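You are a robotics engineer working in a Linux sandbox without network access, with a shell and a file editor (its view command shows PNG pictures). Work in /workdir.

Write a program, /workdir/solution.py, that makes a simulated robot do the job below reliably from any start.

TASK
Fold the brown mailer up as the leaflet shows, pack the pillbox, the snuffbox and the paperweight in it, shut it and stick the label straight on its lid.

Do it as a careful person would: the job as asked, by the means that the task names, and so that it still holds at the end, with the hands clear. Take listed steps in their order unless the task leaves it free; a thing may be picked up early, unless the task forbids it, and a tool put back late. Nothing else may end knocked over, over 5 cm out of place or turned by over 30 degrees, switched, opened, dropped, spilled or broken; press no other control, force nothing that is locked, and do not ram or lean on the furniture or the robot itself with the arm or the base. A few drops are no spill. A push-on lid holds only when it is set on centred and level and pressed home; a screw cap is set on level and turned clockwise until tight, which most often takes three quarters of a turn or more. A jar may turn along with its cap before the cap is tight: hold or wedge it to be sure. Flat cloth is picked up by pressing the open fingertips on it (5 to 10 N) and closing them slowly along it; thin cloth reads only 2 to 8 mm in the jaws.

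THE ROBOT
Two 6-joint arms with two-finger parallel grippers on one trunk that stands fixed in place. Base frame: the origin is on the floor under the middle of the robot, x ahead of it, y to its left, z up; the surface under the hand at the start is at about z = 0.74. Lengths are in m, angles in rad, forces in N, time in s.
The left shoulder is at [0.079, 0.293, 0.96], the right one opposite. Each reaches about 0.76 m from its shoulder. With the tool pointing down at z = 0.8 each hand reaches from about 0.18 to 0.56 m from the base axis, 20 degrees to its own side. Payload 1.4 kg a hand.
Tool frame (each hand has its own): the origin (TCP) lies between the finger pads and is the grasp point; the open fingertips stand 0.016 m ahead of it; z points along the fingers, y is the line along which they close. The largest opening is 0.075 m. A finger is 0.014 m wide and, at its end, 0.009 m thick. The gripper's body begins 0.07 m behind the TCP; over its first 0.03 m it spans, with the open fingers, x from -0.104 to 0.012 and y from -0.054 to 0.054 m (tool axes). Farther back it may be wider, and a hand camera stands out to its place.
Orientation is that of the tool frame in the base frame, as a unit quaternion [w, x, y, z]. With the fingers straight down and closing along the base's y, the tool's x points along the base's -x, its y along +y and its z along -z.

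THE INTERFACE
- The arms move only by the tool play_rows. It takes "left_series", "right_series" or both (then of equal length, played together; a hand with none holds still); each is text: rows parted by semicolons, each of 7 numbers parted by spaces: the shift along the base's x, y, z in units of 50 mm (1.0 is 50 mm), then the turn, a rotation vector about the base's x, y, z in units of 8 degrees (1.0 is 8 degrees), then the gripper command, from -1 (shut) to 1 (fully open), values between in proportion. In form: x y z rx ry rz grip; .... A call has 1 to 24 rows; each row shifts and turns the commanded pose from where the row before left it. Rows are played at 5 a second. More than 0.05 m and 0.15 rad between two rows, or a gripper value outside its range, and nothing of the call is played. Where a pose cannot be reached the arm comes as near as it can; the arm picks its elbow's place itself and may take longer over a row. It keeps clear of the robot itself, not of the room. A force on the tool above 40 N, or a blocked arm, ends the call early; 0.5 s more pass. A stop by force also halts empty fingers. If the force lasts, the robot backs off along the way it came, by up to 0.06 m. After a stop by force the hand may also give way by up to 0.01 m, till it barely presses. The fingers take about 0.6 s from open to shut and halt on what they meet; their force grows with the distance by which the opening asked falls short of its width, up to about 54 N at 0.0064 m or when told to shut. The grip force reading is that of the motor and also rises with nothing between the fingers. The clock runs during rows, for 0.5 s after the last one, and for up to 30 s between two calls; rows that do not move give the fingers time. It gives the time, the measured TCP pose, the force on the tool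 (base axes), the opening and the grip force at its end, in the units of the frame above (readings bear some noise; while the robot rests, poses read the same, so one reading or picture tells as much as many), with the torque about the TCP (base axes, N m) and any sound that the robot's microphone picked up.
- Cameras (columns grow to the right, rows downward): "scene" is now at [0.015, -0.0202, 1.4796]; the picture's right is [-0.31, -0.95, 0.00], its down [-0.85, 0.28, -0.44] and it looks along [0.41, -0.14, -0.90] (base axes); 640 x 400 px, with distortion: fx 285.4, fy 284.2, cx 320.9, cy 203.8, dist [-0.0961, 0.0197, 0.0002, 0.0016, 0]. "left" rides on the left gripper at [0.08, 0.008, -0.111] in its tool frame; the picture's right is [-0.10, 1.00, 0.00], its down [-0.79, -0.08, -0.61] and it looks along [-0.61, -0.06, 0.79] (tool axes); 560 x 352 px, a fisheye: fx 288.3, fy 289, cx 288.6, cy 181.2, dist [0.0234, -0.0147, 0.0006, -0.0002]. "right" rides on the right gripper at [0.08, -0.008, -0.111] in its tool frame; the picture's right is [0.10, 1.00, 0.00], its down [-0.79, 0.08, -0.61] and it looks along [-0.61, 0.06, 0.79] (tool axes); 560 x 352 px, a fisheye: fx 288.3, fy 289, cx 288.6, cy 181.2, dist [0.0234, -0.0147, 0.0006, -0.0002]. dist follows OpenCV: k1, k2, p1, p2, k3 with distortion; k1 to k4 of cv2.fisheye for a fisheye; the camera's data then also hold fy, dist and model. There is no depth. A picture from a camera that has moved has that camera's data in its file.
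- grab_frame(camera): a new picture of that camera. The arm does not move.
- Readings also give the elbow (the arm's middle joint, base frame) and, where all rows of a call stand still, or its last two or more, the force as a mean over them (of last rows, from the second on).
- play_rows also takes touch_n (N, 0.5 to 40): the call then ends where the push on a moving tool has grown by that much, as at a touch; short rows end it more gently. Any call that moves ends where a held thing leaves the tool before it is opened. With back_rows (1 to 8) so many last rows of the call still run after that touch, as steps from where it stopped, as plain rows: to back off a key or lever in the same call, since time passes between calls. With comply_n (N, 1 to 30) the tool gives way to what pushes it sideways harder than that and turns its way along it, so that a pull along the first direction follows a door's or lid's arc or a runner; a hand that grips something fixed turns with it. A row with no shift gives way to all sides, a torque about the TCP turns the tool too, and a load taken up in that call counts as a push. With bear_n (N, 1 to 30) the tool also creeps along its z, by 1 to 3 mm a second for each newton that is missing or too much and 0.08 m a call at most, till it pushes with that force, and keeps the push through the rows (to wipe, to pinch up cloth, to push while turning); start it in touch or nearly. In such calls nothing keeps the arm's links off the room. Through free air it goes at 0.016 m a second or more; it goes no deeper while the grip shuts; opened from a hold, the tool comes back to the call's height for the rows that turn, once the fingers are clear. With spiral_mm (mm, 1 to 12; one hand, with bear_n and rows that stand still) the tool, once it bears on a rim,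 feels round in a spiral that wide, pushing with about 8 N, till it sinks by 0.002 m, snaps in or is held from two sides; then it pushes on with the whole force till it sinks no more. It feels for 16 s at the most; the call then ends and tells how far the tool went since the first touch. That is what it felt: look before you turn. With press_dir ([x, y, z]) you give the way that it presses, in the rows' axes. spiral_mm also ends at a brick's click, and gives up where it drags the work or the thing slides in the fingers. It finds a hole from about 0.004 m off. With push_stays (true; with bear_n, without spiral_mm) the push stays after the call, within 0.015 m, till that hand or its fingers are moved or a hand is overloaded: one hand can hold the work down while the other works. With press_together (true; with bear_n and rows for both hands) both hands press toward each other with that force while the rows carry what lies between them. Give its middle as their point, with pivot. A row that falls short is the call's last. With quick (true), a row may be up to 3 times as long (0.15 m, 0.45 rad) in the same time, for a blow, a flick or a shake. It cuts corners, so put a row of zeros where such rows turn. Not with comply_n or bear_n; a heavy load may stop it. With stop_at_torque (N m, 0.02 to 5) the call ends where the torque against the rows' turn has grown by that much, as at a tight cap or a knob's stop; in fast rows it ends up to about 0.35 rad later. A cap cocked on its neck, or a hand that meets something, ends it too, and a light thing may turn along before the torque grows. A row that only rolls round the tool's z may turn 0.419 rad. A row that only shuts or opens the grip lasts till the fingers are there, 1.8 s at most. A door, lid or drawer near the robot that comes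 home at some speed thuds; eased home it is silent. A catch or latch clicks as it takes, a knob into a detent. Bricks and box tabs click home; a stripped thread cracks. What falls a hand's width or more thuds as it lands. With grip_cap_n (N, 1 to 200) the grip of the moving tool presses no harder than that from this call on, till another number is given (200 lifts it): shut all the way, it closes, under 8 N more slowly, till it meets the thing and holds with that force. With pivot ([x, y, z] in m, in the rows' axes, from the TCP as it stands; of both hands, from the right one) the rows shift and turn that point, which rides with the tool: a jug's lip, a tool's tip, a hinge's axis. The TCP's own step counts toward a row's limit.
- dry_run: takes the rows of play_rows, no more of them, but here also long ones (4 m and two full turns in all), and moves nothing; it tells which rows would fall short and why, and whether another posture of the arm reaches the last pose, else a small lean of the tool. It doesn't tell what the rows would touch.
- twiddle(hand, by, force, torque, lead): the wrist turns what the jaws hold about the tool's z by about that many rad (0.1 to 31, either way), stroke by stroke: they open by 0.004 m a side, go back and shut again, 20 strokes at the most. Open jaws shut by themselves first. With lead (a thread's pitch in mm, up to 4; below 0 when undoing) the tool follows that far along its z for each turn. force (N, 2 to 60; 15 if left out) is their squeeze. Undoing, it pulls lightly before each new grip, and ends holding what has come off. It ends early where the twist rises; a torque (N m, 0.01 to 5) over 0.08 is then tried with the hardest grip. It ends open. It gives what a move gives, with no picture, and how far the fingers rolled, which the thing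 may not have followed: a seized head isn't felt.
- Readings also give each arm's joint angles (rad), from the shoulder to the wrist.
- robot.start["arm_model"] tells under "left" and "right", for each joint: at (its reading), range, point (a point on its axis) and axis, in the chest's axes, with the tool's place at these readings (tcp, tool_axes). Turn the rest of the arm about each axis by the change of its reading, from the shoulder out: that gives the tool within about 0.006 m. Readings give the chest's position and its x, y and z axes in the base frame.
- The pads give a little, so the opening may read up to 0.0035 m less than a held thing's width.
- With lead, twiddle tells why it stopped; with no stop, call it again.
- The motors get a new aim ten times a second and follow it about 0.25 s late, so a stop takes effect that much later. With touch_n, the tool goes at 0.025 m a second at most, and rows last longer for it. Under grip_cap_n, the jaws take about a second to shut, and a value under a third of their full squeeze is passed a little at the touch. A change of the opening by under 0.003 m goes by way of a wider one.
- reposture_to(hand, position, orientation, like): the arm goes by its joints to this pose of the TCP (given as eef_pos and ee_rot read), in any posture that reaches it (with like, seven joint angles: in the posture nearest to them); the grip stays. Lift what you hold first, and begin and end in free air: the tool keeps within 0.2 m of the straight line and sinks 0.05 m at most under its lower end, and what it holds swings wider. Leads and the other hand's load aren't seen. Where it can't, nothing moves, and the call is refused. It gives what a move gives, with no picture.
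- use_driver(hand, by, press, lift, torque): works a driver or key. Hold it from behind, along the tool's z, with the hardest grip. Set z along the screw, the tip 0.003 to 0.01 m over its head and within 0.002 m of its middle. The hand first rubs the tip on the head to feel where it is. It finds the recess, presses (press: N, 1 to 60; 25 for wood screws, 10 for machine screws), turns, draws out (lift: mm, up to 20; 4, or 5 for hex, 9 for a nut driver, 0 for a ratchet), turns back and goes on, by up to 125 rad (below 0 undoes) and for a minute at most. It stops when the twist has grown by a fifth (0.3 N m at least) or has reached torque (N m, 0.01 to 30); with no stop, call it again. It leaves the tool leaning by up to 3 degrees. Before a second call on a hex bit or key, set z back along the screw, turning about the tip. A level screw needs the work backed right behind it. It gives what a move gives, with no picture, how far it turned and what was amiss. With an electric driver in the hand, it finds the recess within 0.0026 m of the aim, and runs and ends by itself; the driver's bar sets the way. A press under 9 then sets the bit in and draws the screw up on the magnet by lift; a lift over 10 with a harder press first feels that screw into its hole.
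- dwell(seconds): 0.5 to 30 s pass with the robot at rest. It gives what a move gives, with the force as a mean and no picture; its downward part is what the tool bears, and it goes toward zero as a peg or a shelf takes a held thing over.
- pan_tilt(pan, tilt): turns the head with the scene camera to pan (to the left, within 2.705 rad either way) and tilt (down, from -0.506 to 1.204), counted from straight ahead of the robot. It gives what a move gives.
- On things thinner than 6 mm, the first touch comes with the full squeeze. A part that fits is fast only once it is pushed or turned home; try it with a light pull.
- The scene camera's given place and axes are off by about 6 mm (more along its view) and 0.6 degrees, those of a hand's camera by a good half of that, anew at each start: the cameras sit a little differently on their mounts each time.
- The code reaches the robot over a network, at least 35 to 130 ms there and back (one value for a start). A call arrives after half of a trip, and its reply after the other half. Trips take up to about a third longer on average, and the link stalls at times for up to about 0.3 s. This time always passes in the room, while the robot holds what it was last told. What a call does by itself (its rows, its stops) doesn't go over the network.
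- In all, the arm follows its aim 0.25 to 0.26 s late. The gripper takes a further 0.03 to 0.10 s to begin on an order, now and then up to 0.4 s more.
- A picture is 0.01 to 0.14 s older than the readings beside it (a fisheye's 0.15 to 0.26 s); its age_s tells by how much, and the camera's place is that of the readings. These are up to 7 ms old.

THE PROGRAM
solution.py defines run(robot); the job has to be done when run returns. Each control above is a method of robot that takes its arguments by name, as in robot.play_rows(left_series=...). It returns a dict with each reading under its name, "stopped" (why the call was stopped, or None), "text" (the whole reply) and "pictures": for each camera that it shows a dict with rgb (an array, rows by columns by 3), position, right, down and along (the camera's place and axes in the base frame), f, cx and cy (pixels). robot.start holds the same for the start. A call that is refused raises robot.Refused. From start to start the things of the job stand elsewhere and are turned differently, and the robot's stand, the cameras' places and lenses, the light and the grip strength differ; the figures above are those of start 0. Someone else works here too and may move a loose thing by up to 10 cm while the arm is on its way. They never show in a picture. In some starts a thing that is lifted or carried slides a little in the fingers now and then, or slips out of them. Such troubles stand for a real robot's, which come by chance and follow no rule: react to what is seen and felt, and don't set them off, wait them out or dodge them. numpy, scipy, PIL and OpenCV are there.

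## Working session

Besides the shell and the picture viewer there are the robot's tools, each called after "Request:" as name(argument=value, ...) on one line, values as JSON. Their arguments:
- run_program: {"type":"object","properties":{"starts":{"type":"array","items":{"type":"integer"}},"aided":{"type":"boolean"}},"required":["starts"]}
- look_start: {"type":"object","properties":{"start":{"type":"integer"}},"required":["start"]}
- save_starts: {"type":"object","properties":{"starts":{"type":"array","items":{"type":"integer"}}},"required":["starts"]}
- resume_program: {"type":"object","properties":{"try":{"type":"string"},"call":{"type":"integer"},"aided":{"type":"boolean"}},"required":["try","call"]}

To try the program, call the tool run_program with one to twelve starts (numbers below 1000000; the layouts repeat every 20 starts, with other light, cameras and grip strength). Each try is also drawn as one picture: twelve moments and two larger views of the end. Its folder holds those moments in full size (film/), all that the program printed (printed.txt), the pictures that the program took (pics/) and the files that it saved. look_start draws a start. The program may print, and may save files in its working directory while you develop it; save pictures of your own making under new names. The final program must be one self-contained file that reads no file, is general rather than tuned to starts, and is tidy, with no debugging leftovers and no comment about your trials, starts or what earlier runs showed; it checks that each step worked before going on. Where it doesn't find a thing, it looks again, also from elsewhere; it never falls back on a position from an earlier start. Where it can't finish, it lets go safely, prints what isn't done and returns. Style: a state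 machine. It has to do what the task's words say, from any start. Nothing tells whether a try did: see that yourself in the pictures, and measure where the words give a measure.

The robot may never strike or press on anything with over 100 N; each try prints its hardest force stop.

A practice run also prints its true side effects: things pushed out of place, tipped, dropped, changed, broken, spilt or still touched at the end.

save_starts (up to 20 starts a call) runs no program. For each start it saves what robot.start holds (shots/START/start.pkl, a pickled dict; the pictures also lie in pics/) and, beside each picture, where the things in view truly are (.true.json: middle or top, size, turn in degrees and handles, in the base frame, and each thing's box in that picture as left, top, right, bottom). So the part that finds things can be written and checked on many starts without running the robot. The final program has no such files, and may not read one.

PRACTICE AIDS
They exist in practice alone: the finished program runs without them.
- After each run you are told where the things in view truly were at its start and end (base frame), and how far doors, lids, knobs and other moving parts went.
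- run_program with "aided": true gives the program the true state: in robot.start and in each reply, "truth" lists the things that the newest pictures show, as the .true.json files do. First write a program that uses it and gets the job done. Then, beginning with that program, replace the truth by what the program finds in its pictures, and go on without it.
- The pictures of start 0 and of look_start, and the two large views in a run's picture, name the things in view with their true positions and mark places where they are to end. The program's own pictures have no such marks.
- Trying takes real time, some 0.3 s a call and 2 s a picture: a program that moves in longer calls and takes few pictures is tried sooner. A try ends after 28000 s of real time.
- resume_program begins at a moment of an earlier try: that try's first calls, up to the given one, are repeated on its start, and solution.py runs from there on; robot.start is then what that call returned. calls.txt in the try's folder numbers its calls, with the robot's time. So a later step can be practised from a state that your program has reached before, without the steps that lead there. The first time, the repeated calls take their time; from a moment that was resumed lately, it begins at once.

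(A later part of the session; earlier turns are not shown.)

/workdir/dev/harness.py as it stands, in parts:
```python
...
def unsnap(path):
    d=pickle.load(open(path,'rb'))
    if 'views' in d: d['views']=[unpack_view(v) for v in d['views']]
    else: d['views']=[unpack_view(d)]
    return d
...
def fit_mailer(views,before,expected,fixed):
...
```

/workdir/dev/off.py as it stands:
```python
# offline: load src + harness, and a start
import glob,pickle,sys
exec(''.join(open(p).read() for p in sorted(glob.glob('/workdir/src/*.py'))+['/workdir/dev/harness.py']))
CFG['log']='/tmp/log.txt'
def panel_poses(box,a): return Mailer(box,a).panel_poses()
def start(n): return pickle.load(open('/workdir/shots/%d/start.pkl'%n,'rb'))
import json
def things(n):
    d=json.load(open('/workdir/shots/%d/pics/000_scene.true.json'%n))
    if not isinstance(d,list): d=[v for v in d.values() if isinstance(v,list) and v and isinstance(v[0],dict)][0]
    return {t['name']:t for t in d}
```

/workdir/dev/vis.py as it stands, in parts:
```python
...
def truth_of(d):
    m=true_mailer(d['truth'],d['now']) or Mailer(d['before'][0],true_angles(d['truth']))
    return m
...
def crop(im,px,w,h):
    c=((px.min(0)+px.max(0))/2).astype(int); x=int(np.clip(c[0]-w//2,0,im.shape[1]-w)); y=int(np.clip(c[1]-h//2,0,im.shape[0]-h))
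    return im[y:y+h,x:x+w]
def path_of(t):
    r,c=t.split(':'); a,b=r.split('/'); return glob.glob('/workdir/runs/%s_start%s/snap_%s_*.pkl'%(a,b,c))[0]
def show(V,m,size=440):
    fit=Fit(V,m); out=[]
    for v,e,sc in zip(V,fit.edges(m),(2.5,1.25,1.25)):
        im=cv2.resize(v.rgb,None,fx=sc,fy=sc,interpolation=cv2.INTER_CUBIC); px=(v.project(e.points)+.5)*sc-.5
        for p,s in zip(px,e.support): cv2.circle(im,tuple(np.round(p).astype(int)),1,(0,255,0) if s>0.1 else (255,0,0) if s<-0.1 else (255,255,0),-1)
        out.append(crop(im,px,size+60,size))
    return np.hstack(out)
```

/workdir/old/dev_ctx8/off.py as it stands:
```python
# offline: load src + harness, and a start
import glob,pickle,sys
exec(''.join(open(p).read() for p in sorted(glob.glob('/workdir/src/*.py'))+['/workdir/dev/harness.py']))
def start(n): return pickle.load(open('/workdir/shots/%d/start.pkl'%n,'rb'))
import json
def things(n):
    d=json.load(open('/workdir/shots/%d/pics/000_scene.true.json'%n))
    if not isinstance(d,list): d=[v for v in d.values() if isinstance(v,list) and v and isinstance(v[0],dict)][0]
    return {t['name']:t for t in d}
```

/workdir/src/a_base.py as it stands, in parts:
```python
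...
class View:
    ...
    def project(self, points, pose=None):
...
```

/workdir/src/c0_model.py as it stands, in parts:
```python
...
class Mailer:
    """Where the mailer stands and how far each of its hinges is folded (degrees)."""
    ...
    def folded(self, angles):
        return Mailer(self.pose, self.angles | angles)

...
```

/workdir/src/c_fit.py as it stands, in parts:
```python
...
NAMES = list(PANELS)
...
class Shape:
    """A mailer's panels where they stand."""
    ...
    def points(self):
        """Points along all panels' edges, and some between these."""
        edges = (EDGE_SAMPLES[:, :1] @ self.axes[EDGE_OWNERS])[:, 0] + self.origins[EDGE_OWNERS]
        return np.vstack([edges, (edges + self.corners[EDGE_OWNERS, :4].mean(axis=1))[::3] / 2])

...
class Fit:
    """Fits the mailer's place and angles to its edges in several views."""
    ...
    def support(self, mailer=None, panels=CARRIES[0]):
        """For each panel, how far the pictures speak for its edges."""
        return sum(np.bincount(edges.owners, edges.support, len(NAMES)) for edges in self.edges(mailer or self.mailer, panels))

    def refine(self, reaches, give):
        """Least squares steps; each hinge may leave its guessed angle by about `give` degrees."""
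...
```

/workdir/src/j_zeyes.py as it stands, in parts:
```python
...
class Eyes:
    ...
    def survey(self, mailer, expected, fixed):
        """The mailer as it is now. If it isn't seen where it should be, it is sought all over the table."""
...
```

```bash
cd /workdir; cat dev/harness.py dev/x1.py dev/lg.sh dev/vis.py dev/ev.py
```

```text
# ---- DEV HARNESS
import pickle, os, time, traceback, inspect, sys, types
np.set_printoptions(linewidth=200, suppress=True, precision=1)
TRUE_NAME={'front':'front wall','back':'back wall','lid':'lid','tuck':'tuck flap'}
CENTRE={'front':(-78.9,0),'back':(78.9,0),'lid':(156.2,0),'tuck':(230.2,0)}
for _h in HANDS:
    for _a,_b,_c in (('front ear','front ear',(-77.7,117.3)),('back ear','back ear',(77.7,117.3)),('wing','lid wing',(157,106.8)),('outer','outer wall',(0,126)),('top','wall top',(0,156.8)),('inner','inner wall',(0,187))):
        TRUE_NAME[_h+' '+_a]=_h+' '+_b; CENTRE[_h+' '+_a]=(_c[0],_c[1]*SIDE[_h])
CFG=dict(truth=True,stop=None,resume=None,snap=True)
_LOG=[None]
def log(*a):
    if _LOG[0] is None: _LOG[0]=open(CFG.get('log','log.txt'),'w')
    print(*a,file=_LOG[0],flush=True)
SPENT,CALLS=Counter(),Counter()
class Spy:
    def __init__(s, robot, n=0):
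        s.r=robot; s.start=robot.start; s.Refused=robot.Refused; s.n=n; s.truth={}; s.now={}; s.clock=0; s.take(robot.start)
    def take(s,r):
        s.clock=r.get('clock',s.clock)
        if r.get('truth'):
            s.now={t['name'].replace('brown mailer ',''):t for t in r['truth']}
            for k in ('brown mailer','label feeder','label','pillbox','snuffbox','paperweight'):
                if k in s.now and k in s.truth and k!='label':
                    d=np.linalg.norm(np.subtract(s.now[k]['centre'],s.truth[k]['centre']))
                    if d>0.02: log('   MOVED',k,'%d mm'%(d*1000),s.now[k]['centre'],s.now[k]['yaw'],s.now[k]['tilt'],'call',s.n)
            s.truth.update(s.now)
    def __getattr__(s, name):
        def call(**k):
            s.n+=1
            t0=time.time(); r=getattr(s.r,name)(**k); SPENT[name]+=time.time()-t0; CALLS[name]+=1
            if name!='dry_run': s.take(r)
            if name in('play_rows','dwell'):
                ex=[l for l in r['text'].split('\n') if l and not l.startswith(('left_','right_','clock','chest','head','left joints','right joints','stops so far'))]
                if ex or r['stopped']: log('   [call %d]'%s.n,r['stopped'],ex)
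            return r
        return call
def _mkpose(p,R): return Pose(p,R)
_m=types.ModuleType('devmod'); _m._mkpose=_mkpose; _mkpose.__module__='devmod'; sys.modules['devmod']=_m
Pose.__reduce__=lambda s:(_mkpose,(s.p,s.R))
def short(n): return ''.join({'right':'R','left':'L','outer':'o','inner':'i','top':'t','front':'F','back':'B','ear':'e','wing':'w'}.get(w,w) for w in n.split())
def fmt_angles(a,hide=()): return ' '.join('%s=%d'%(short(n),round(v)) for n,v in a.items() if abs(v)>=1 and n not in hide)
def true_angles(T): return {n:T[k]['now'] for n,k in TRUE_NAME.items() if k in T}
def true_mailer(T,now=None):
    now=now or T; A=true_angles(T); P=Mailer(Pose(),A).panel_poses()
    pairs=[(P[n].apply(np.r_[CENTRE[n],1.4]*MM),now[k]['centre']) for n,k in TRUE_NAME.items() if k in now and ('wing' not in n and n not in('lid','tuck') and 'ear' not in n or abs(A.get('back',0))<1)]
    if 'brown mailer' in now: pairs+=[(np.zeros(3),now['brown mailer']['centre'])]*2
    if len(pairs)<3: return None
    a,b=(np.array(x)[:,:2] for x in zip(*pairs)); a0,b0=a-a.mean(0),b-b.mean(0)
    yaw=np.degrees(np.arctan2((a0[:,0]*b0[:,1]-a0[:,1]*b0[:,0]).sum(),(a0*b0).sum()))
    if np.sqrt((a0**2).sum())<0.1 and 'brown mailer' in now: yaw=now['brown mailer']['yaw']+90
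    return Mailer(Pose.level(*(b.mean(0)-about(EZ,yaw)[:2,:2]@a.mean(0)),yaw),A)
def fmt_pose(p): return '(%.1f %.1f %.1f)'%(p.p[0]*1000,p.p[1]*1000,p.yaw)
def status(rig,hide=()):
    s=rig.robot; m=true_mailer(s.truth,s.now)
    return fmt_angles(true_angles(s.truth),hide)+(' | '+fmt_pose(m.pose)+(' t%d'%s.now['brown mailer']['tilt'] if s.now.get('brown mailer',{}).get('tilt') else '') if m else '')
def pack_view(v): return dict(rgb=v.rgb,focal=v.focal,centre=v.centre,dist=v.dist,fisheye=v.fisheye,pose=(v.pose.p,v.pose.R),name=v.name)
def unpack_view(d): return View(dict(rgb=d['rgb'],f=d['focal'][0],fy=d['focal'][1],cx=d['centre'][0]+.5,cy=d['centre'][1]+.5,dist=d['dist'],model='fisheye' if d['fisheye'] else ''),Pose(*d['pose']),d['name'])
JOB=[None]
def snap(rig,views,tag,**kw):
    if CFG['snap']:
        pickle.dump(dict(views=[pack_view(v) for v in views],truth=rig.robot.truth,now=rig.robot.now,off=getattr(JOB[0],'off',Pose()),
        hands={h:(rig.tip(h).p,rig.tip(h).R,rig.opening(h),rig.joints(h)) for h in HANDS},**kw),open('snap_%04d_%s.pkl'%(rig.robot.n,tag),'wb'))
def unsnap(path):
    d=pickle.load(open(path,'rb'))
    if 'views' in d: d['views']=[unpack_view(v) for v in d['views']]
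    else: d['views']=[unpack_view(d)]
    return d
def watch_plays(job):
    rig=job.rig; orig=rig.play
    def play(rows,*a,**k):
        ok=orig(rows,*a,**k); f=sys._getframe(1)
        while f.f_code.co_name in('move','grip','stroke','play'): f=f.f_back
        box=job.mailer.pose if job.mailer else Pose()
        log('  %3d %s:%d'%(rig.robot.n,f.f_code.co_name,f.f_lineno-f.f_code.co_firstlineno),'' if ok else 'STOP',
            *['%s%s d%s g%d'%(h[0],Side(box,h).local(rig.tip(h).p).round().astype(int),(Side(box,h).local(rig.aimed(h).p)-Side(box,h).local(rig.tip(h).p)).round().astype(int),rig.opening(h)*1000) for h in rows],'|',status(rig,HIDE[0]))
        return ok
    rig.play=play
HIDE=[()]
_fit_mailer=fit_mailer
def fit_mailer(views,before,expected,fixed):
    t0=time.process_time(); m,q=_fit_mailer(views,before,expected,fixed); job=JOB[0]
    if job:
        s=job.rig.robot; t=true_mailer(s.truth,s.now); bad=''
        if t:
            e=t.pose.step_to(m.pose); bad='err(%.0f %.0f %.1f) '%(e[0]*1000,e[1]*1000,np.degrees(e[5]))
            bad+=' '.join('%s %d/%d'%(short(n),m[n],t[n]) for n in NAMES[1:] if TRUE_NAME[n] in s.now and abs(m[n]-t[n])>(3.5 if n in('front','back','lid') else 7) and n not in fixed and n.split()[-1] not in('top','inner'))
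        log('  SEEN q%d %.1fs'%(q,time.process_time()-t0),fmt_angles({n:v for n,v in m.angles.items() if abs(v)>4 and n not in fixed}),fmt_pose(m.pose),bad)
        snap(job.rig,views,'survey',before=(before.pose,before.angles),expected=expected,fixed=fixed)
    return m,q
class LogEyes(Eyes):
    def err(s,name,P,turn=0):
        t=s.rig.robot.truth.get(name)
        return name+' '+('None' if P is None else fmt_pose(P)+(' err %s %d'%(((P.p[:2]-t['centre'][:2])/MM).round(),wrap(P.yaw-t['yaw']-turn,180)) if t else ''))
    def find_blank(s,attempt):
        b=Eyes.find_blank(s,attempt); t=true_mailer(s.rig.robot.truth,s.rig.robot.now); log('  BLANK',b and fmt_pose(b),t and fmt_pose(t.pose)); return b
    def find_things(s):
        r=Eyes.find_things(s); log('  THINGS',*[s.err(n,P) for n,P in r.items()]); return r
    def look_closely(s,name,spot,grasp):
        r=Eyes.look_closely(s,name,spot,grasp); log('  CLOSE',s.err(name,r),grasp); return r
    def find_label(s):
        r=Eyes.find_label(s); log('  LABEL',s.err('label',r,90)); return r
    def look_at_label(s,label):
        r=Eyes.look_at_label(s,label); log('  LABEL',s.err('label',r,90)); return r
    def label_slip(s,hold):
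        r=Eyes.label_slip(s,hold); log('  SLIP',r and fmt_pose(r),hold); return r
    def label_on_lid(s,box):
        r=Eyes.label_on_lid(s,box); log('  ONLID',r and fmt_pose(r)); return r
_run=run
def run(robot):
    t0=time.time(); job=JOB[0]=Job(Spy(robot)); rig=job.rig; job.eyes=LogEyes(rig); watch_plays(job); state=job.find_blank
    lg=globals()['let_go']
    def let_go_logged(r): log('LET GO',traceback.format_exc()[-420:]); lg(r)
    globals()['let_go']=let_go_logged
    try:
        while state and state.__name__!=CFG['stop']:
            last=rig.robot.n
            if len(job.locked)==2: HIDE[0]=[n for n in PANELS if 'ear' in n or n.split()[-1] in STRIP]
            nxt=job.step(state)
            if rig.robot.n!=last: log('== %s from call %d t=%d real=%d:'%(state.__name__,last,rig.robot.clock,time.time()-t0),status(rig))
            if state.__name__ in CFG: CFG[state.__name__](job)
            state=nxt
        if 'after' in CFG: CFG['after'](job)
    except Failure as e: print('FAILURE',state.__name__,e); log('FAILURE',e)
    except Exception: print(traceback.format_exc()[-400:]); log(traceback.format_exc())
    print('end t=%d cpu=%d'%(rig.robot.clock,time.process_time()),status(rig,HIDE[0]))
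    log('spent',{k:(CALLS[k],round(v)) for k,v in SPENT.items()})
    log('repeats',{k:v for k,v in job.attempts.items() if v>1})

def after(job):
    rig=job.rig
    if 'label' in rig.robot.truth:
        t=rig.robot.truth['label']; b=true_mailer(rig.robot.truth,rig.robot.now).pose
        log('LABEL AT',(b.local(t['centre'])/MM).round(),round(wrap(t['yaw']+90-b.yaw)),t['tilt'],job.hold)
def probe(job):
    rig=job.rig; label=job.label; arm=rig.arms['right']
    if label.p[0]>0.34: return
    job.eyes.look_at_label(label)
    for roll in (-90,90):
        for pitch in (55,45,35,25,15):
            out=[]
            for slant in (-45,-30,-15,0,15,30,45):
                legs=scoop(label,Hold(roll,slant,pitch)); room=min(arm.room(l.pose) for l in legs[1:3])
                try: ok=room>-0.02 and rig.in_reach('right',approach_label(rig,legs))
                except Failure: ok=False
                out.append('%4d%s'%(room*1000,'*' if ok else ' '))
            log('HOLDS',roll,pitch,*out)
CFG.update(after=after)
#!/bin/bash
# lg.sh RUN FROMPATTERN NLINES
awk -v p="$2" '$0~p{f=1} f' /workdir/runs/$1/log.txt | grep -v "look:\|watch:" | sed -E 's/ +/ /g; s/\[ /[/g; s/\(the readings.*//; s/; the commanded.*//' | head -${3:-40} | cut -c1-${4:-150}
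exec(open('/workdir/dev/off.py').read())
from PIL import Image
def truth_of(d):
    m=true_mailer(d['truth'],d['now']) or Mailer(d['before'][0],true_angles(d['truth']))
    return m
def overlay(v,m,pose=None,scale=2,box=None,colour=(0,255,255),img=None):
    im=cv2.resize(v.rgb,None,fx=scale,fy=scale,interpolation=cv2.INTER_CUBIC) if img is None else img
    allp=[]
    for n,P in m.panel_poses().items():
        o=PANELS[n].outline; o=np.vstack([a+(b-a)*t for a,b in zip(o,np.roll(o,-1,0)) for t in np.arange(0,1,.1)])
        px=(v.project(P.apply(o),pose)+.5)*scale-.5; allp.append(px)
        for p in px: cv2.circle(im,tuple(np.round(p).astype(int)),0,colour,-1)
    return im,np.vstack(allp)
def crop(im,px,w,h):
    c=((px.min(0)+px.max(0))/2).astype(int); x=int(np.clip(c[0]-w//2,0,im.shape[1]-w)); y=int(np.clip(c[1]-h//2,0,im.shape[0]-h))
    return im[y:y+h,x:x+w]
def path_of(t):
    r,c=t.split(':'); a,b=r.split('/'); return glob.glob('/workdir/runs/%s_start%s/snap_%s_*.pkl'%(a,b,c))[0]
def show(V,m,size=440):
    fit=Fit(V,m); out=[]
    for v,e,sc in zip(V,fit.edges(m),(2.5,1.25,1.25)):
        im=cv2.resize(v.rgb,None,fx=sc,fy=sc,interpolation=cv2.INTER_CUBIC); px=(v.project(e.points)+.5)*sc-.5
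        for p,s in zip(px,e.support): cv2.circle(im,tuple(np.round(p).astype(int)),1,(0,255,0) if s>0.1 else (255,0,0) if s<-0.1 else (255,255,0),-1)
        out.append(crop(im,px,size+60,size))
    return np.hstack(out)
exec(open('/workdir/dev/vis.py').read())
import multiprocessing as mp
cv2.setNumThreads(1)
def chain(fs):
    last=[None]; return [one(f,last) for f in fs]
def one(f,last):
    d=unsnap(f); t=truth_of(d); old=Mailer(*d['before']); before=last[0] or old
    ex={k:(before[k] if v==old[k] and v!=0 else v) for k,v in d['expected'].items()}
    t0=time.process_time(); m,q=fit_mailer(d["views"],before,ex,d.get("fixed",{})); dt=time.process_time()-t0; last[0]=m
    s=t.pose.step_to(m.pose); err={}
    for n in NAMES[1:]:
        if TRUE_NAME[n] in d['now'] and not n.endswith('top'):
            e=m[n]-t[n]
            if n.endswith('inner'): e+=m[n[:-5]+'top']-t[n[:-5]+'top']
            err[n]=e
    return f,s[0]*1000,s[1]*1000,np.degrees(s[5]),err,q,dt,t.angles,m.angles,ex
def tag(f): return f.split('/')[-2].replace('_start','/')+':'+f.split('/')[-1][5:9]
if __name__=='__main__':
    fs=sorted(glob.glob('/workdir/runs/%s/snap*survey.pkl'%(sys.argv[1]))); by={}
    for f in fs: by.setdefault(f.split('/')[-2],[]).append(f)
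    with mp.Pool(2) as p: R=sum(p.map(chain,list(by.values())[::int(sys.argv[2])],1),[])
    pickle.dump(R,open('/tmp/ev.pkl','wb'))
    A=np.array([r[1:4]+r[5:7] for r in R]); np.set_printoptions(precision=1)
    print(len(R),'x y yaw q dt pct 2/50/98\n',np.percentile(A,[2,50,98],axis=0).T.round(1).tolist())
    for kind in ('front','back','lid','tuck','front ear','back ear','wing','outer','inner'):
        e=[v for r in R for n,v in r[4].items() if n.replace('left ','').replace('right ','')==kind]
        if e: print(kind,np.percentile(e,[2,16,50,84,98]).round(1),end='; ')
    print(); k=0
    for r in R:
        bad={n:v for n,v in r[4].items() if abs(v)>(5 if n in('front','back','lid') else 9)}
        if bad or np.hypot(r[1],r[2])>3.5 or abs(r[3])>1.3:
            k+=1
            if k<int(sys.argv[3]): print(tag(r[0]),'%.0f %.0f %.1f q%d'%(r[1],r[2],r[3],r[5]),' '.join('%s %d/%d'%(short(n),r[8][n],r[7][n]) for n in bad))
    print('bad',k)
```

```bash
cd /workdir; for s in 80 81 82 83 84 85 86 90; do echo "--- $s"; awk '/== fold_tuck/{f=1} f' runs/091_start$s/log.txt | grep "SEEN\|==" | head -4 | cut -c1-170; ls runs/091_start$s/snap* | tail -7 | xargs -n1 basename | tr '\n' ' '; echo; done; echo; for r in runs/088_start*; do echo $r; awk '/== fold_tuck/{f=1} f' $r/log.txt | grep "SEEN\|==" | sed -n '2,3p' | cut -c1-170; done
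```

```text
--- 80
== fold_tuck from call 439 t=905 real=1603: F=89 B=84 lid=1 tuck=46 LFe=89 LBe=89 Lw=86 Lo=90 Lt=82 Li=97 RFe=89 RBe=89 Rw=85 Ro=90 Rt=86 Ri=94 | (402.0 2.4 -0.6)
  SEEN q368 4.2s F=88 B=91 lid=83 tuck=87 (388.6 -4.2 -1.8) err(-7 -3 -0.1) lid 82/91
== shut_lid from call 452 t=937 real=1660: F=89 B=91 lid=91 tuck=88 LFe=89 LBe=90 Lw=89 Lo=90 Lt=82 Li=97 RFe=89 RBe=89 Rw=89 Ro=90 Rt=86 Ri=93 | (395.2 -1.4 -1.7)
  SEEN q369 3.7s F=88 B=91 lid=83 tuck=87 (387.9 -4.8 -2.0) err(-7 -4 -0.1) lid 82/91
snap_0452_survey.pkl snap_0464_survey.pkl snap_0472_survey.pkl snap_0480_survey.pkl snap_0488_survey.pkl snap_0496_survey.pkl snap_0504_survey.pkl 
--- 81
== fold_tuck from call 419 t=859 real=1491: F=89 B=83 lid=4 tuck=45 LFe=89 LBe=89 Lw=86 Lo=90 Lt=81 Li=98 RFe=89 RBe=89 Rw=83 Ro=90 Rt=83 Ri=96 | (400.4 53.2 2.1)
  SEEN q358 2.5s F=88 B=91 lid=85 tuck=87 (388.4 54.0 0.9) err(-7 3 0.2) lid 84/90
== shut_lid from call 432 t=894 real=1555: F=89 B=91 lid=90 tuck=89 LFe=89 LBe=90 Lw=89 Lo=90 Lt=81 Li=98 RFe=89 RBe=90 Rw=89 Ro=90 Rt=83 Ri=96 | (395.9 50.5 0.7)
  SEEN q355 0.6s F=88 B=91 lid=87 tuck=85 (418.1 -4.7 30.4) err(-7 3 0.2) 
snap_0391_survey.pkl snap_0405_survey.pkl snap_0419_survey.pkl snap_0432_survey.pkl snap_0447_survey.pkl snap_0455_survey.pkl snap_0489_survey.pkl 
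--- 82
== fold_tuck from call 437 t=883 real=1563: F=89 B=84 lid=1 tuck=46 LFe=89 LBe=89 Lw=85 Lo=90 Lt=82 Li=98 RFe=89 RBe=89 Rw=86 Ro=90 Rt=86 Ri=93 | (401.0 1.7 0.0)
  SEEN q361 3.9s F=88 B=91 lid=83 tuck=87 (388.3 -4.8 -1.8) err(-5 -2 -0.0) lid 83/91
== shut_lid from call 450 t=915 real=1624: F=89 B=91 lid=91 tuck=88 LFe=89 LBe=90 Lw=89 Lo=90 Lt=82 Li=97 RFe=89 RBe=89 Rw=89 Ro=90 Rt=86 Ri=93 | (393.0 -2.4 -1.8)
  SEEN q366 3.6s F=88 B=91 lid=83 tuck=87 (387.7 -5.3 -1.9) err(-5 -3 -0.1) lid 83/91
snap_0450_survey.pkl snap_0462_survey.pkl snap_0470_survey.pkl snap_0478_survey.pkl snap_0486_survey.pkl snap_0494_survey.pkl snap_0502_survey.pkl 
--- 83
== fold_tuck from call 430 t=871 real=1529: F=89 B=83 lid=6 tuck=44 LFe=89 LBe=89 Lw=87 Lo=90 Lt=82 Li=97 RFe=89 RBe=89 Rw=85 Ro=89 Rt=87 Ri=92 | (404.8 4.6 -0.8)
  SEEN q361 2.7s F=88 B=91 lid=86 tuck=87 (394.6 -2.7 -2.4) err(-6 -5 -0.3) 
== shut_lid from call 443 t=903 real=1586: F=89 B=91 lid=90 tuck=90 LFe=89 LBe=90 Lw=89 Lo=90 Lt=82 Li=97 RFe=89 RBe=89 Rw=89 Ro=90 Rt=87 Ri=92 | (400.4 2.7 -2.1)
  SEEN q338 0.6s F=88 B=91 lid=88 tuck=85 (416.8 -1.1 29.7) err(-6 -5 -0.4) 
snap_0402_survey.pkl snap_0416_survey.pkl snap_0430_survey.pkl snap_0443_survey.pkl snap_0455_survey.pkl snap_0463_survey.pkl snap_0495_survey.pkl 
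--- 84
== fold_tuck from call 434 t=907 real=1571: F=89 B=86 lid=1 tuck=46 LFe=89 LBe=89 Lw=86 Lo=90 Lt=84 Li=95 RFe=89 RBe=89 Rw=85 Ro=90 Rt=82 Ri=97 | (395.6 -8.6 -0.3)
  SEEN q352 3.9s F=88 B=91 lid=84 tuck=86 (392.8 -7.1 -1.8) err(1 3 -0.7) lid 84/91
== shut_lid from call 447 t=940 real=1630: F=89 B=91 lid=91 tuck=88 LFe=89 LBe=89 Lw=89 Lo=90 Lt=84 Li=95 RFe=89 RBe=89 Rw=89 Ro=90 Rt=82 Ri=97 | (391.7 -10.4 -1.0)
  SEEN q353 2.5s F=88 B=90 lid=87 tuck=86 (392.4 -6.9 -1.8) err(1 3 -0.6) 
snap_0420_survey.pkl snap_0434_survey.pkl snap_0447_survey.pkl snap_0459_survey.pkl snap_0467_survey.pkl snap_0475_survey.pkl snap_0507_survey.pkl 
--- 85
== fold_tuck from call 420 t=891 real=1546: F=88 B=83 lid=6 tuck=44 LFe=89 LBe=89 Lw=84 Lo=90 Lt=82 Li=97 RFe=89 RBe=89 Rw=84 Ro=90 Rt=84 Ri=95 | (395.6 1.7 2.1)
  SEEN q370 4.0s F=87 B=91 lid=83 tuck=87 (394.1 -4.8 1.3) err(2 -4 -0.2) lid 83/91
== shut_lid from call 433 t=923 real=1608: F=88 B=91 lid=91 tuck=88 LFe=89 LBe=90 Lw=89 Lo=90 Lt=82 Li=97 RFe=89 RBe=90 Rw=89 Ro=90 Rt=84 Ri=95 | (392.5 -0.7 1.5)
  SEEN q370 3.9s F=88 B=91 lid=83 tuck=87 (393.4 -5.3 1.1) err(1 -5 -0.4) lid 83/91
snap_0433_survey.pkl snap_0445_survey.pkl snap_0453_survey.pkl snap_0461_survey.pkl snap_0469_survey.pkl snap_0477_survey.pkl snap_0485_survey.pkl 
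--- 86
== fold_tuck from call 407 t=853 real=1503: F=89 B=85 lid=1 tuck=46 LFe=89 LBe=89 Lw=85 Lo=90 Lt=81 Li=98 RFe=89 RBe=89 Rw=86 Ro=90 Rt=82 Ri=97 | (379.4 -9.6 -0.3)
  SEEN q363 3.9s F=88 B=91 lid=82 tuck=87 (393.1 -1.0 -0.7) err(16 10 0.6) lid 82/91
== shut_lid from call 420 t=889 real=1569: F=88 B=91 lid=91 tuck=88 LFe=89 LBe=89 Lw=89 Lo=90 Lt=81 Li=98 RFe=89 RBe=89 Rw=89 Ro=90 Rt=82 Ri=97 | (377.2 -11.5 -1.3)
  SEEN q369 3.7s F=88 B=91 lid=83 tuck=87 (392.9 -0.9 -0.7) err(16 11 0.8) lid 82/91
snap_0420_survey.pkl snap_0435_survey.pkl snap_0443_survey.pkl snap_0451_survey.pkl snap_0459_survey.pkl snap_0467_survey.pkl snap_0475_survey.pkl 
--- 90
== fold_tuck from call 426 t=858 real=1507: F=89 B=84 lid=1 tuck=46 LFe=89 LBe=89 Lw=86 Lo=90 Lt=79 Li=100 RFe=89 RBe=89 Rw=86 Ro=90 Rt=82 Ri=97 | (405.0 -12.4 -0.6)
  SEEN q368 3.8s F=88 B=91 lid=83 tuck=87 (391.1 -9.1 -1.7) err(-7 7 0.4) lid 82/91
== shut_lid from call 439 t=890 real=1567: F=88 B=91 lid=91 tuck=88 LFe=89 LBe=90 Lw=89 Lo=90 Lt=80 Li=100 RFe=89 RBe=90 Rw=89 Ro=90 Rt=82 Ri=97 | (398.3 -15.9 -2.0)
  SEEN q370 4.1s F=88 B=91 lid=83 tuck=87 (390.8 -9.5 -1.7) err(-7 6 0.4) lid 83/91
snap_0439_survey.pkl snap_0451_survey.pkl snap_0459_survey.pkl snap_0467_survey.pkl snap_0475_survey.pkl snap_0483_survey.pkl snap_0491_survey.pkl 

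runs/088_start22
== crease_tuck from call 450 t=822 real=1508: F=89 B=91 tuck=81 LFe=89 LBe=89 Lw=84 Lo=90 Lt=82 Li=97 RFe=89 RBe=90 Rw=84 Ro=90 Rt=83 Ri=96 | (378.0 -41.0 5.6)
== lower_lid from call 466 t=847 real=1555: F=89 B=91 lid=76 tuck=100 LFe=89 LBe=89 Lw=88 Lo=90 Lt=82 Li=97 RFe=89 RBe=90 Rw=88 Ro=90 Rt=83 Ri=96 | (378.0 -36.3 3.6)
runs/088_start24
== crease_tuck from call 456 t=846 real=1544: F=89 B=91 lid=2 tuck=79 LFe=89 LBe=89 Lw=85 Lo=90 Lt=81 Li=98 RFe=89 RBe=90 Rw=84 Ro=90 Rt=80 Ri=99 | (383.8 -36.0 4.2)
== lower_lid from call 472 t=872 real=1584: F=90 B=91 lid=82 tuck=97 LFe=89 LBe=89 Lw=89 Lo=90 Lt=81 Li=98 RFe=89 RBe=90 Rw=89 Ro=90 Rt=80 Ri=99 | (383.8 -30.0 5.2)
runs/088_start25
runs/088_start26
== crease_tuck from call 443 t=800 real=1395: F=89 B=91 tuck=80 LFe=89 LBe=89 Lw=83 Lo=90 Lt=86 Li=93 RFe=89 RBe=90 Rw=84 Ro=90 Rt=83 Ri=96 | (363.0 -7.4 -0.6)
== lower_lid from call 459 t=826 real=1436: F=90 B=91 lid=81 tuck=97 LFe=89 LBe=89 Lw=89 Lo=90 Lt=94 Li=86 RFe=89 RBe=90 Rw=89 Ro=90 Rt=83 Ri=96 | (362.0 -14.4 0.6)
runs/088_start27
== crease_tuck from call 511 t=918 real=1575: F=88 B=90 lid=13 tuck=74 LFe=89 LBe=89 Lw=82 Lo=90 Lt=83 Li=96 RFe=89 RBe=89 Rw=84 Ro=90 Rt=88 Ri=91 | (390.8 4.0 4.0)
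== lower_lid from call 527 t=948 real=1629: F=91 B=91 lid=53 tuck=70 LFe=89 LBe=89 Lw=88 Lo=90 Lt=94 Li=96 RFe=89 RBe=89 Rw=88 Ro=90 Rt=88 Ri=91 | (394.9 -9.6 5.3)
runs/088_start28
runs/088_start33
runs/088_start34
runs/088_start36
== crease_tuck from call 468 t=879 real=1472: F=89 B=91 lid=1 tuck=80 LFe=89 LBe=89 Lw=83 Lo=90 Lt=85 Li=94 RFe=89 RBe=90 Rw=85 Ro=90 Rt=81 Ri=98 | (385.8 -49.8 4.6)
== lower_lid from call 484 t=909 real=1516: F=89 B=91 lid=83 tuck=96 LFe=89 LBe=89 Lw=89 Lo=90 Lt=94 Li=85 RFe=89 RBe=90 Rw=89 Ro=90 Rt=81 Ri=98 | (385.8 -47.9 5.7)
runs/088_start37
== crease_tuck from call 451 t=817 real=1498: F=89 B=91 lid=2 tuck=80 LFe=89 LBe=89 Lw=82 Lo=90 Lt=87 Li=92 RFe=89 RBe=89 Rw=84 Ro=90 Rt=86 Ri=93 | (382.0 -47.8 2.4)
== lower_lid from call 467 t=845 real=1543: F=89 B=91 lid=89 tuck=91 LFe=89 LBe=89 Lw=89 Lo=90 Lt=95 Li=84 RFe=89 RBe=89 Rw=89 Ro=90 Rt=86 Ri=93 | (386.6 -49.9 2.1)
runs/088_start38
== crease_tuck from call 442 t=835 real=1448: F=89 B=89 lid=13 tuck=75 LFe=89 LBe=89 Lw=85 Lo=90 Lt=82 Li=98 RFe=89 RBe=89 Rw=84 Ro=90 Rt=80 Ri=99 | (388.8 1.6 1.6)
== lower_lid from call 458 t=861 real=1491: F=91 B=91 lid=53 tuck=70 LFe=89 LBe=89 Lw=88 Lo=90 Lt=82 Li=98 RFe=89 RBe=90 Rw=88 Ro=90 Rt=80 Ri=99 | (390.7 2.4 2.0)
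runs/088_start52
== crease_tuck from call 448 t=840 real=1527: F=89 B=91 lid=1 tuck=80 LFe=89 LBe=89 Lw=84 Lo=90 Lt=81 Li=98 RFe=89 RBe=89 Rw=84 Ro=90 Rt=84 Ri=96 | (392.0 -21.8 3.7)
== lower_lid from call 464 t=866 real=1573: F=91 B=91 lid=53 tuck=74 LFe=89 LBe=89 Lw=88 Lo=90 Lt=81 Li=98 RFe=89 RBe=90 Rw=88 Ro=90 Rt=84 Ri=96 | (396.3 -23.3 6.1)
```

```bash
cd /workdir; cat > /tmp/a1.py <<'E'
exec(open('/workdir/dev/vis.py').read())
d=unsnap(path_of('091/80:0452'))
m,q=fit_mailer(d['views'],Mailer(*d['before']),d['expected'],d['fixed'])
print(q,m['lid'],m['back'],m['tuck'],m['front'])
a=show(d['views'],m)
m2=m.folded({'lid':90,'tuck':88}); f=Fit(d['views'],m2,m2.angles); give=np.array([0.3 if name in d['fixed'] or name in('lid',) else 12 if name in d['expected'] else 3 for name in NAMES]); f.refine((4,3,2),give); print(f.support().sum(),f.mailer['lid'],f.mailer['back'])
b=show(d['views'],f.mailer)
Image.fromarray(np.vstack([a,b])).save('/tmp/a1.png')
E
python3 /tmp/a1.py
```

```text
341.78763468299695 2.5497799626317295 83.67134681716566 46.06926351093738 88.35641582381632
256.3217589369936 90.01411135535069 83.04979618920312
```

View /tmp/a1.png

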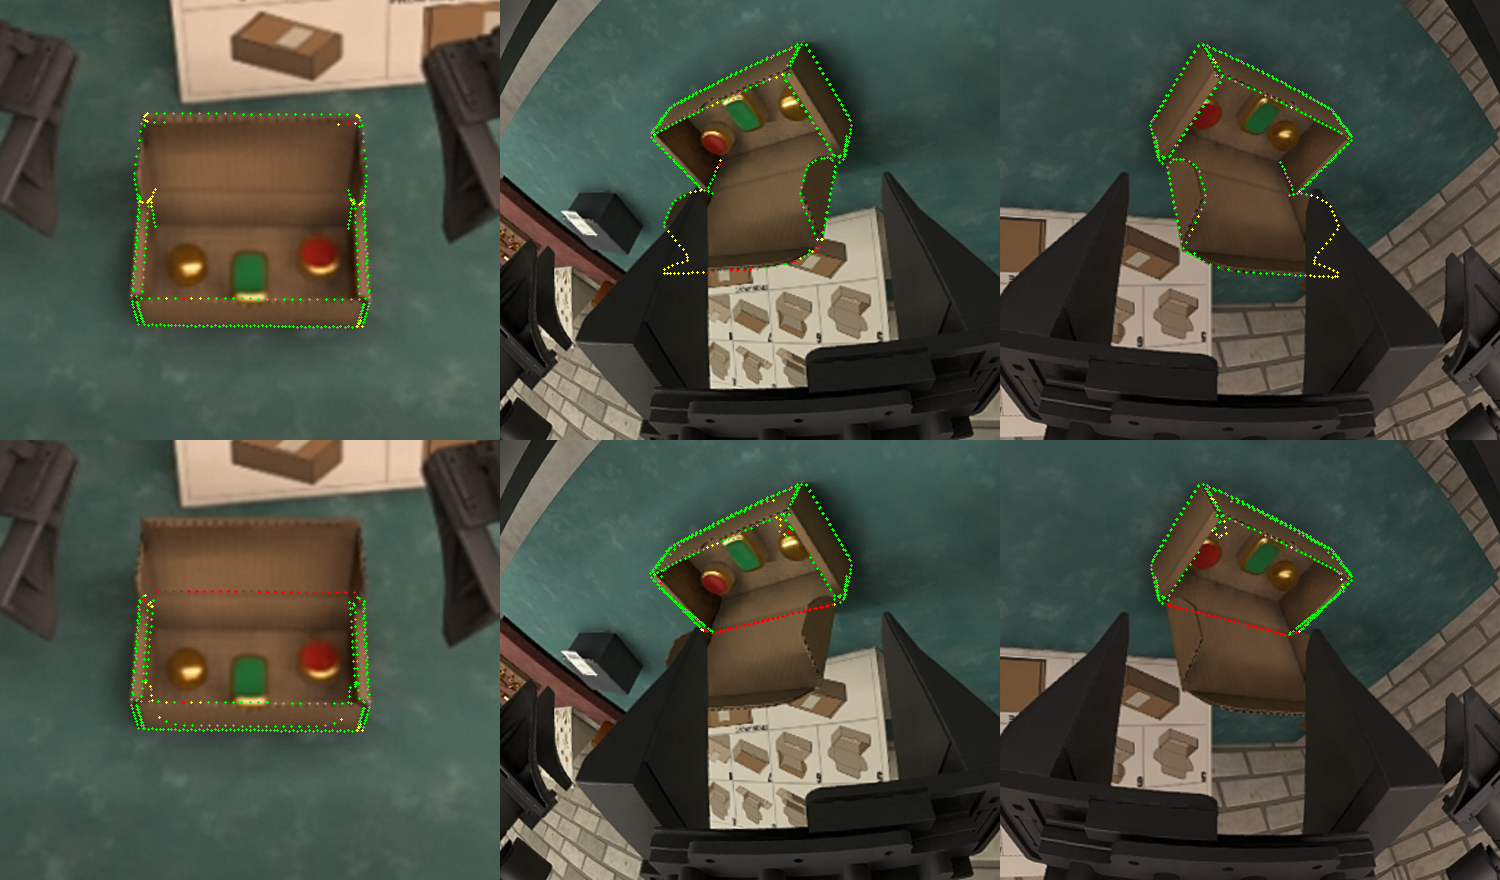

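```bash
cd /workdir; sed -i 's/0452/0464/' /tmp/a1.py; python3 /tmp/a1.py
```

```text
368.71953656826696 82.95319661063444 90.85149355877311 87.33217810908269 88.30887446656334
382.8567565211789 90.04950120335862 91.41139134200937
```

View /tmp/a1.png

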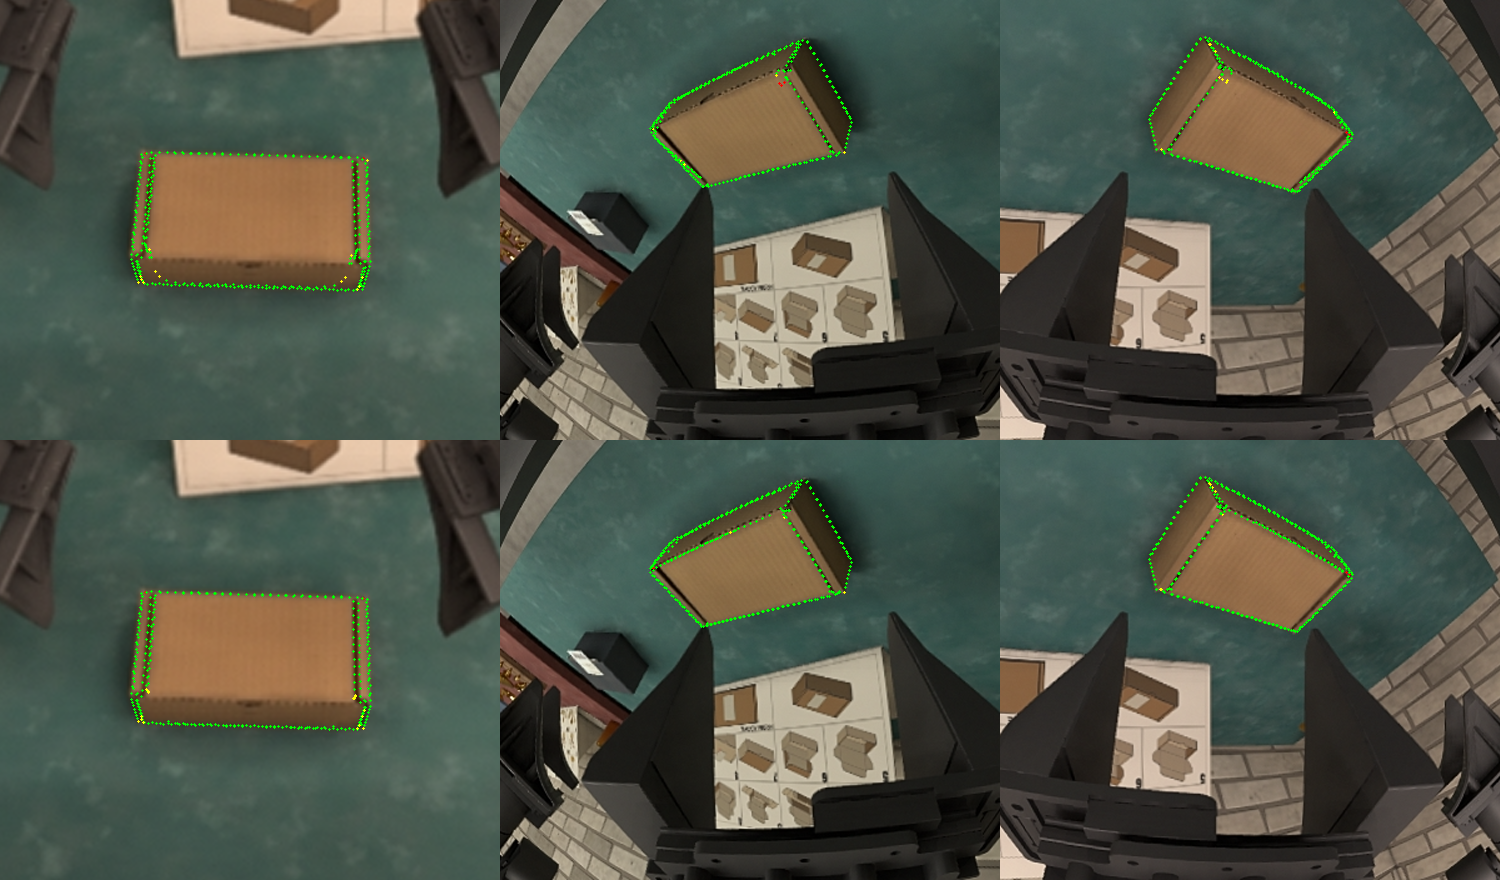

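```bash
cd /workdir; cat > dev/a2.py <<'E'
exec(open('/workdir/dev/vis.py').read())
import multiprocessing as mp
cv2.setNumThreads(1)
def one(f):
    d=unsnap(f)
    if 'lid' not in d['now'] or d['now']['lid']['now']<60 or 'expected' not in d: return None
    t=truth_of(d); fixed=d.get('fixed',{}); before=Mailer(*d['before'])
    ex=d['expected']
    g=before.folded({'front':89,'back':91,'lid':90,'tuck':88}|fixed)
    m,q=fit_mailer(d['views'],g,{},fixed|{'lid':90,'tuck':88})
    fit=Fit(d['views'],m,m.angles); give=np.array([0.3 if n in fixed or n in('lid','tuck') else 2 for n in NAMES])
    out=[]
    for gape in (0,2,4,6,8,10,13,16,20):
        fit=Fit(d['views'],m.folded({'lid':90.5-gape,'tuck':88+gape,'back':91}),m.angles); fit.refine((3,2),give); out.append(fit.support().sum())
    return f.split('/')[-2]+':'+f.split('/')[-1][5:9],round(t['lid']),round(t['tuck']),round(t['front']),(np.array(out)-max(out)).round().astype(int),round(max(out))
if __name__=='__main__':
    fs=[f for r in ('088','089','091') for run in sorted(glob.glob('/workdir/runs/%s_start*'%r)) for f in sorted(glob.glob(run+'/snap*survey.pkl'))[-8:]]
    with mp.Pool(2) as p: R=[r for r in p.map(one,fs) if r]
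    seen=set()
    for r in R:
        k=(r[0].split(':')[0],r[1])
        if k not in seen: seen.add(k); print(*r)
E
time python3 dev/a2.py
```

```text
088_start22:0484 76 100 89 [ -2 -23 -27 -28 -24  -9  -4   0 -46] 341
088_start22:0509 90 89 89 [   0  -43  -51  -58  -54  -45  -71  -91 -107] 398
088_start22:0517 89 90 89 [  0 -35 -28 -22 -28 -32 -46 -62 -74] 374
088_start22:0551 91 88 89 [  0 -18  -8  -9 -10 -18 -36 -46 -60] 349
088_start24:0490 82 97 90 [  0 -22 -23 -14 -12 -14 -34 -59 -82] 349
088_start24:0520 91 88 89 [  0 -31 -21 -16 -17 -28 -38 -60 -72] 354
088_start26:0477 81 97 90 [  0 -27 -26 -21 -17 -13 -29 -54 -86] 352
088_start26:0499 92 88 90 [  0 -23 -19 -27 -28 -42 -42 -65 -75] 369
088_start26:0539 91 88 89 [  0 -31 -23 -22 -24 -33 -40 -57 -70] 365
088_start36:0505 83 96 89 [  0 -28 -21 -18 -17 -23 -46 -70 -90] 365
088_start36:0533 93 87 91 [  0 -14 -13 -11 -18 -28 -52 -57 -69] 380
088_start36:0575 91 88 89 [  0 -21 -15 -15 -18 -23 -31 -48 -63] 358
088_start37:0486 89 91 89 [  0 -35 -29 -26 -33 -30 -43 -59 -70] 349
088_start37:0526 91 88 89 [  0 -31 -22 -21 -24 -32 -34 -56 -73] 367
088_start52:0507 92 88 90 [  0 -24 -24 -28 -30 -38 -42 -61 -80] 368
088_start52:0547 91 88 89 [  0 -22 -10   0  -5 -13 -15 -37 -53] 346
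089_start65:0466 91 88 83 [  0 -43 -56 -36 -26 -37 -55 -71 -86] 392
089_start65:0480 93 86 83 [  0 -19  -4 -16 -14 -35 -34 -50 -56] 350
089_start67:0462 91 88 84 [  0 -33 -52 -33 -23 -33 -54 -67 -79] 384
089_start67:0470 83 94 84 [ -7 -28 -21 -17  -8   0 -13 -39 -71] 357
089_start73:0476 91 88 83 [  0 -37 -50 -30 -23 -33 -50 -67 -83] 389
089_start73:0491 92 88 89 [  0 -23 -12 -10  -7  -5 -31 -49 -71] 338
089_start74:0525 91 88 83 [  0 -37 -58 -37 -30 -39 -60 -79 -93] 390
089_start74:0542 88 89 86 [-10 -15  -8   0  -4 -15 -40 -70 -69] 358
089_start74:0554 93 86 89 [ -4 -15   0  -6  -9 -25 -37 -36 -49] 338
089_start78:0480 91 88 83 [  0 -48 -62 -54 -43 -41 -64 -76 -91] 402
089_start78:0488 89 90 83 [  0 -26 -15 -16  -9 -15 -25 -45 -65] 361
091_start80:0464 91 88 89 [  0 -32 -40 -31 -21 -21 -47 -61 -80] 382
091_start81:0447 90 89 89 [  0 -32 -41 -39 -27 -34 -51 -70 -88] 374
091_start81:0455 89 91 89 [  0 -38 -29 -27 -26 -31 -40 -56 -74] 370
091_start82:0462 91 88 89 [  0 -29 -37 -29 -24 -22 -39 -60 -76] 376
091_start83:0455 90 90 89 [  0 -35 -41 -38 -40 -36 -48 -69 -85] 373
091_start83:0463 88 91 89 [  0 -25 -16 -16 -16 -18 -33 -52 -69] 350
091_start83:0495 89 91 89 [  0 -32 -23 -22 -22 -28 -37 -63 -79] 313
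091_start84:0459 91 88 89 [  0 -38 -42 -30 -23 -25 -44 -61 -77] 362
091_start84:0467 90 89 88 [  0 -37 -35 -32 -26 -30 -40 -57 -75] 362
091_start85:0445 91 88 88 [  0 -36 -25 -13 -13 -24 -42 -61 -77] 379
091_start86:0435 91 88 88 [  0 -33 -40 -16 -17 -19 -42 -63 -85] 379
091_start88:0480 85 94 89 [  0 -43 -23 -16 -16 -13 -52 -80 -84] 353
091_start88:0488 79 99 89 [-20 -56 -52 -47 -15  -5   0 -18 -82] 370
091_start90:0451 91 88 88 [  0 -32 -36 -22 -15 -13 -35 -54 -72] 374
091_start92:0520 90 89 89 [  0 -18 -34 -34 -34 -26 -48 -68 -86] 365
091_start92:0528 77 99 88 [ -6 -36 -40 -37 -25  -7   0  -9 -67] 353
091_start92:0536 78 98 88 [ -4 -37 -37 -33 -13  -7   0 -12 -75] 354
real	2m51.947s
user	5m22.468s
sys	0m5.207s
```

```bash
cd /workdir; cat > /tmp/a3.py <<'E'
exec(open('/workdir/dev/vis.py').read())
rows=[]
for t in ('091/80:0464','091/88:0480','088/24:0490','091/88:0488'):
    d=unsnap(path_of(t)); before=Mailer(*d['before']); fixed=d.get('fixed',{})
    g=before.folded({'front':89,'back':91,'lid':90,'tuck':88}|fixed)
    m,q=fit_mailer(d['views'],g,{},fixed|{'lid':90,'tuck':88}); out=[]
    for v,sc in zip(d['views'],(4,2.6,2.6)):
        im=cv2.resize(v.rgb,None,fx=sc,fy=sc,interpolation=cv2.INTER_CUBIC); px=(v.project(Shape(m).points())+.5)*sc-.5
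        out.append(crop(im,px,470,340))
    rows.append(np.hstack(out))
Image.fromarray(np.vstack(rows)).save('/tmp/a3.png')
E
python3 /tmp/a3.py
```

```text
(no output)
```

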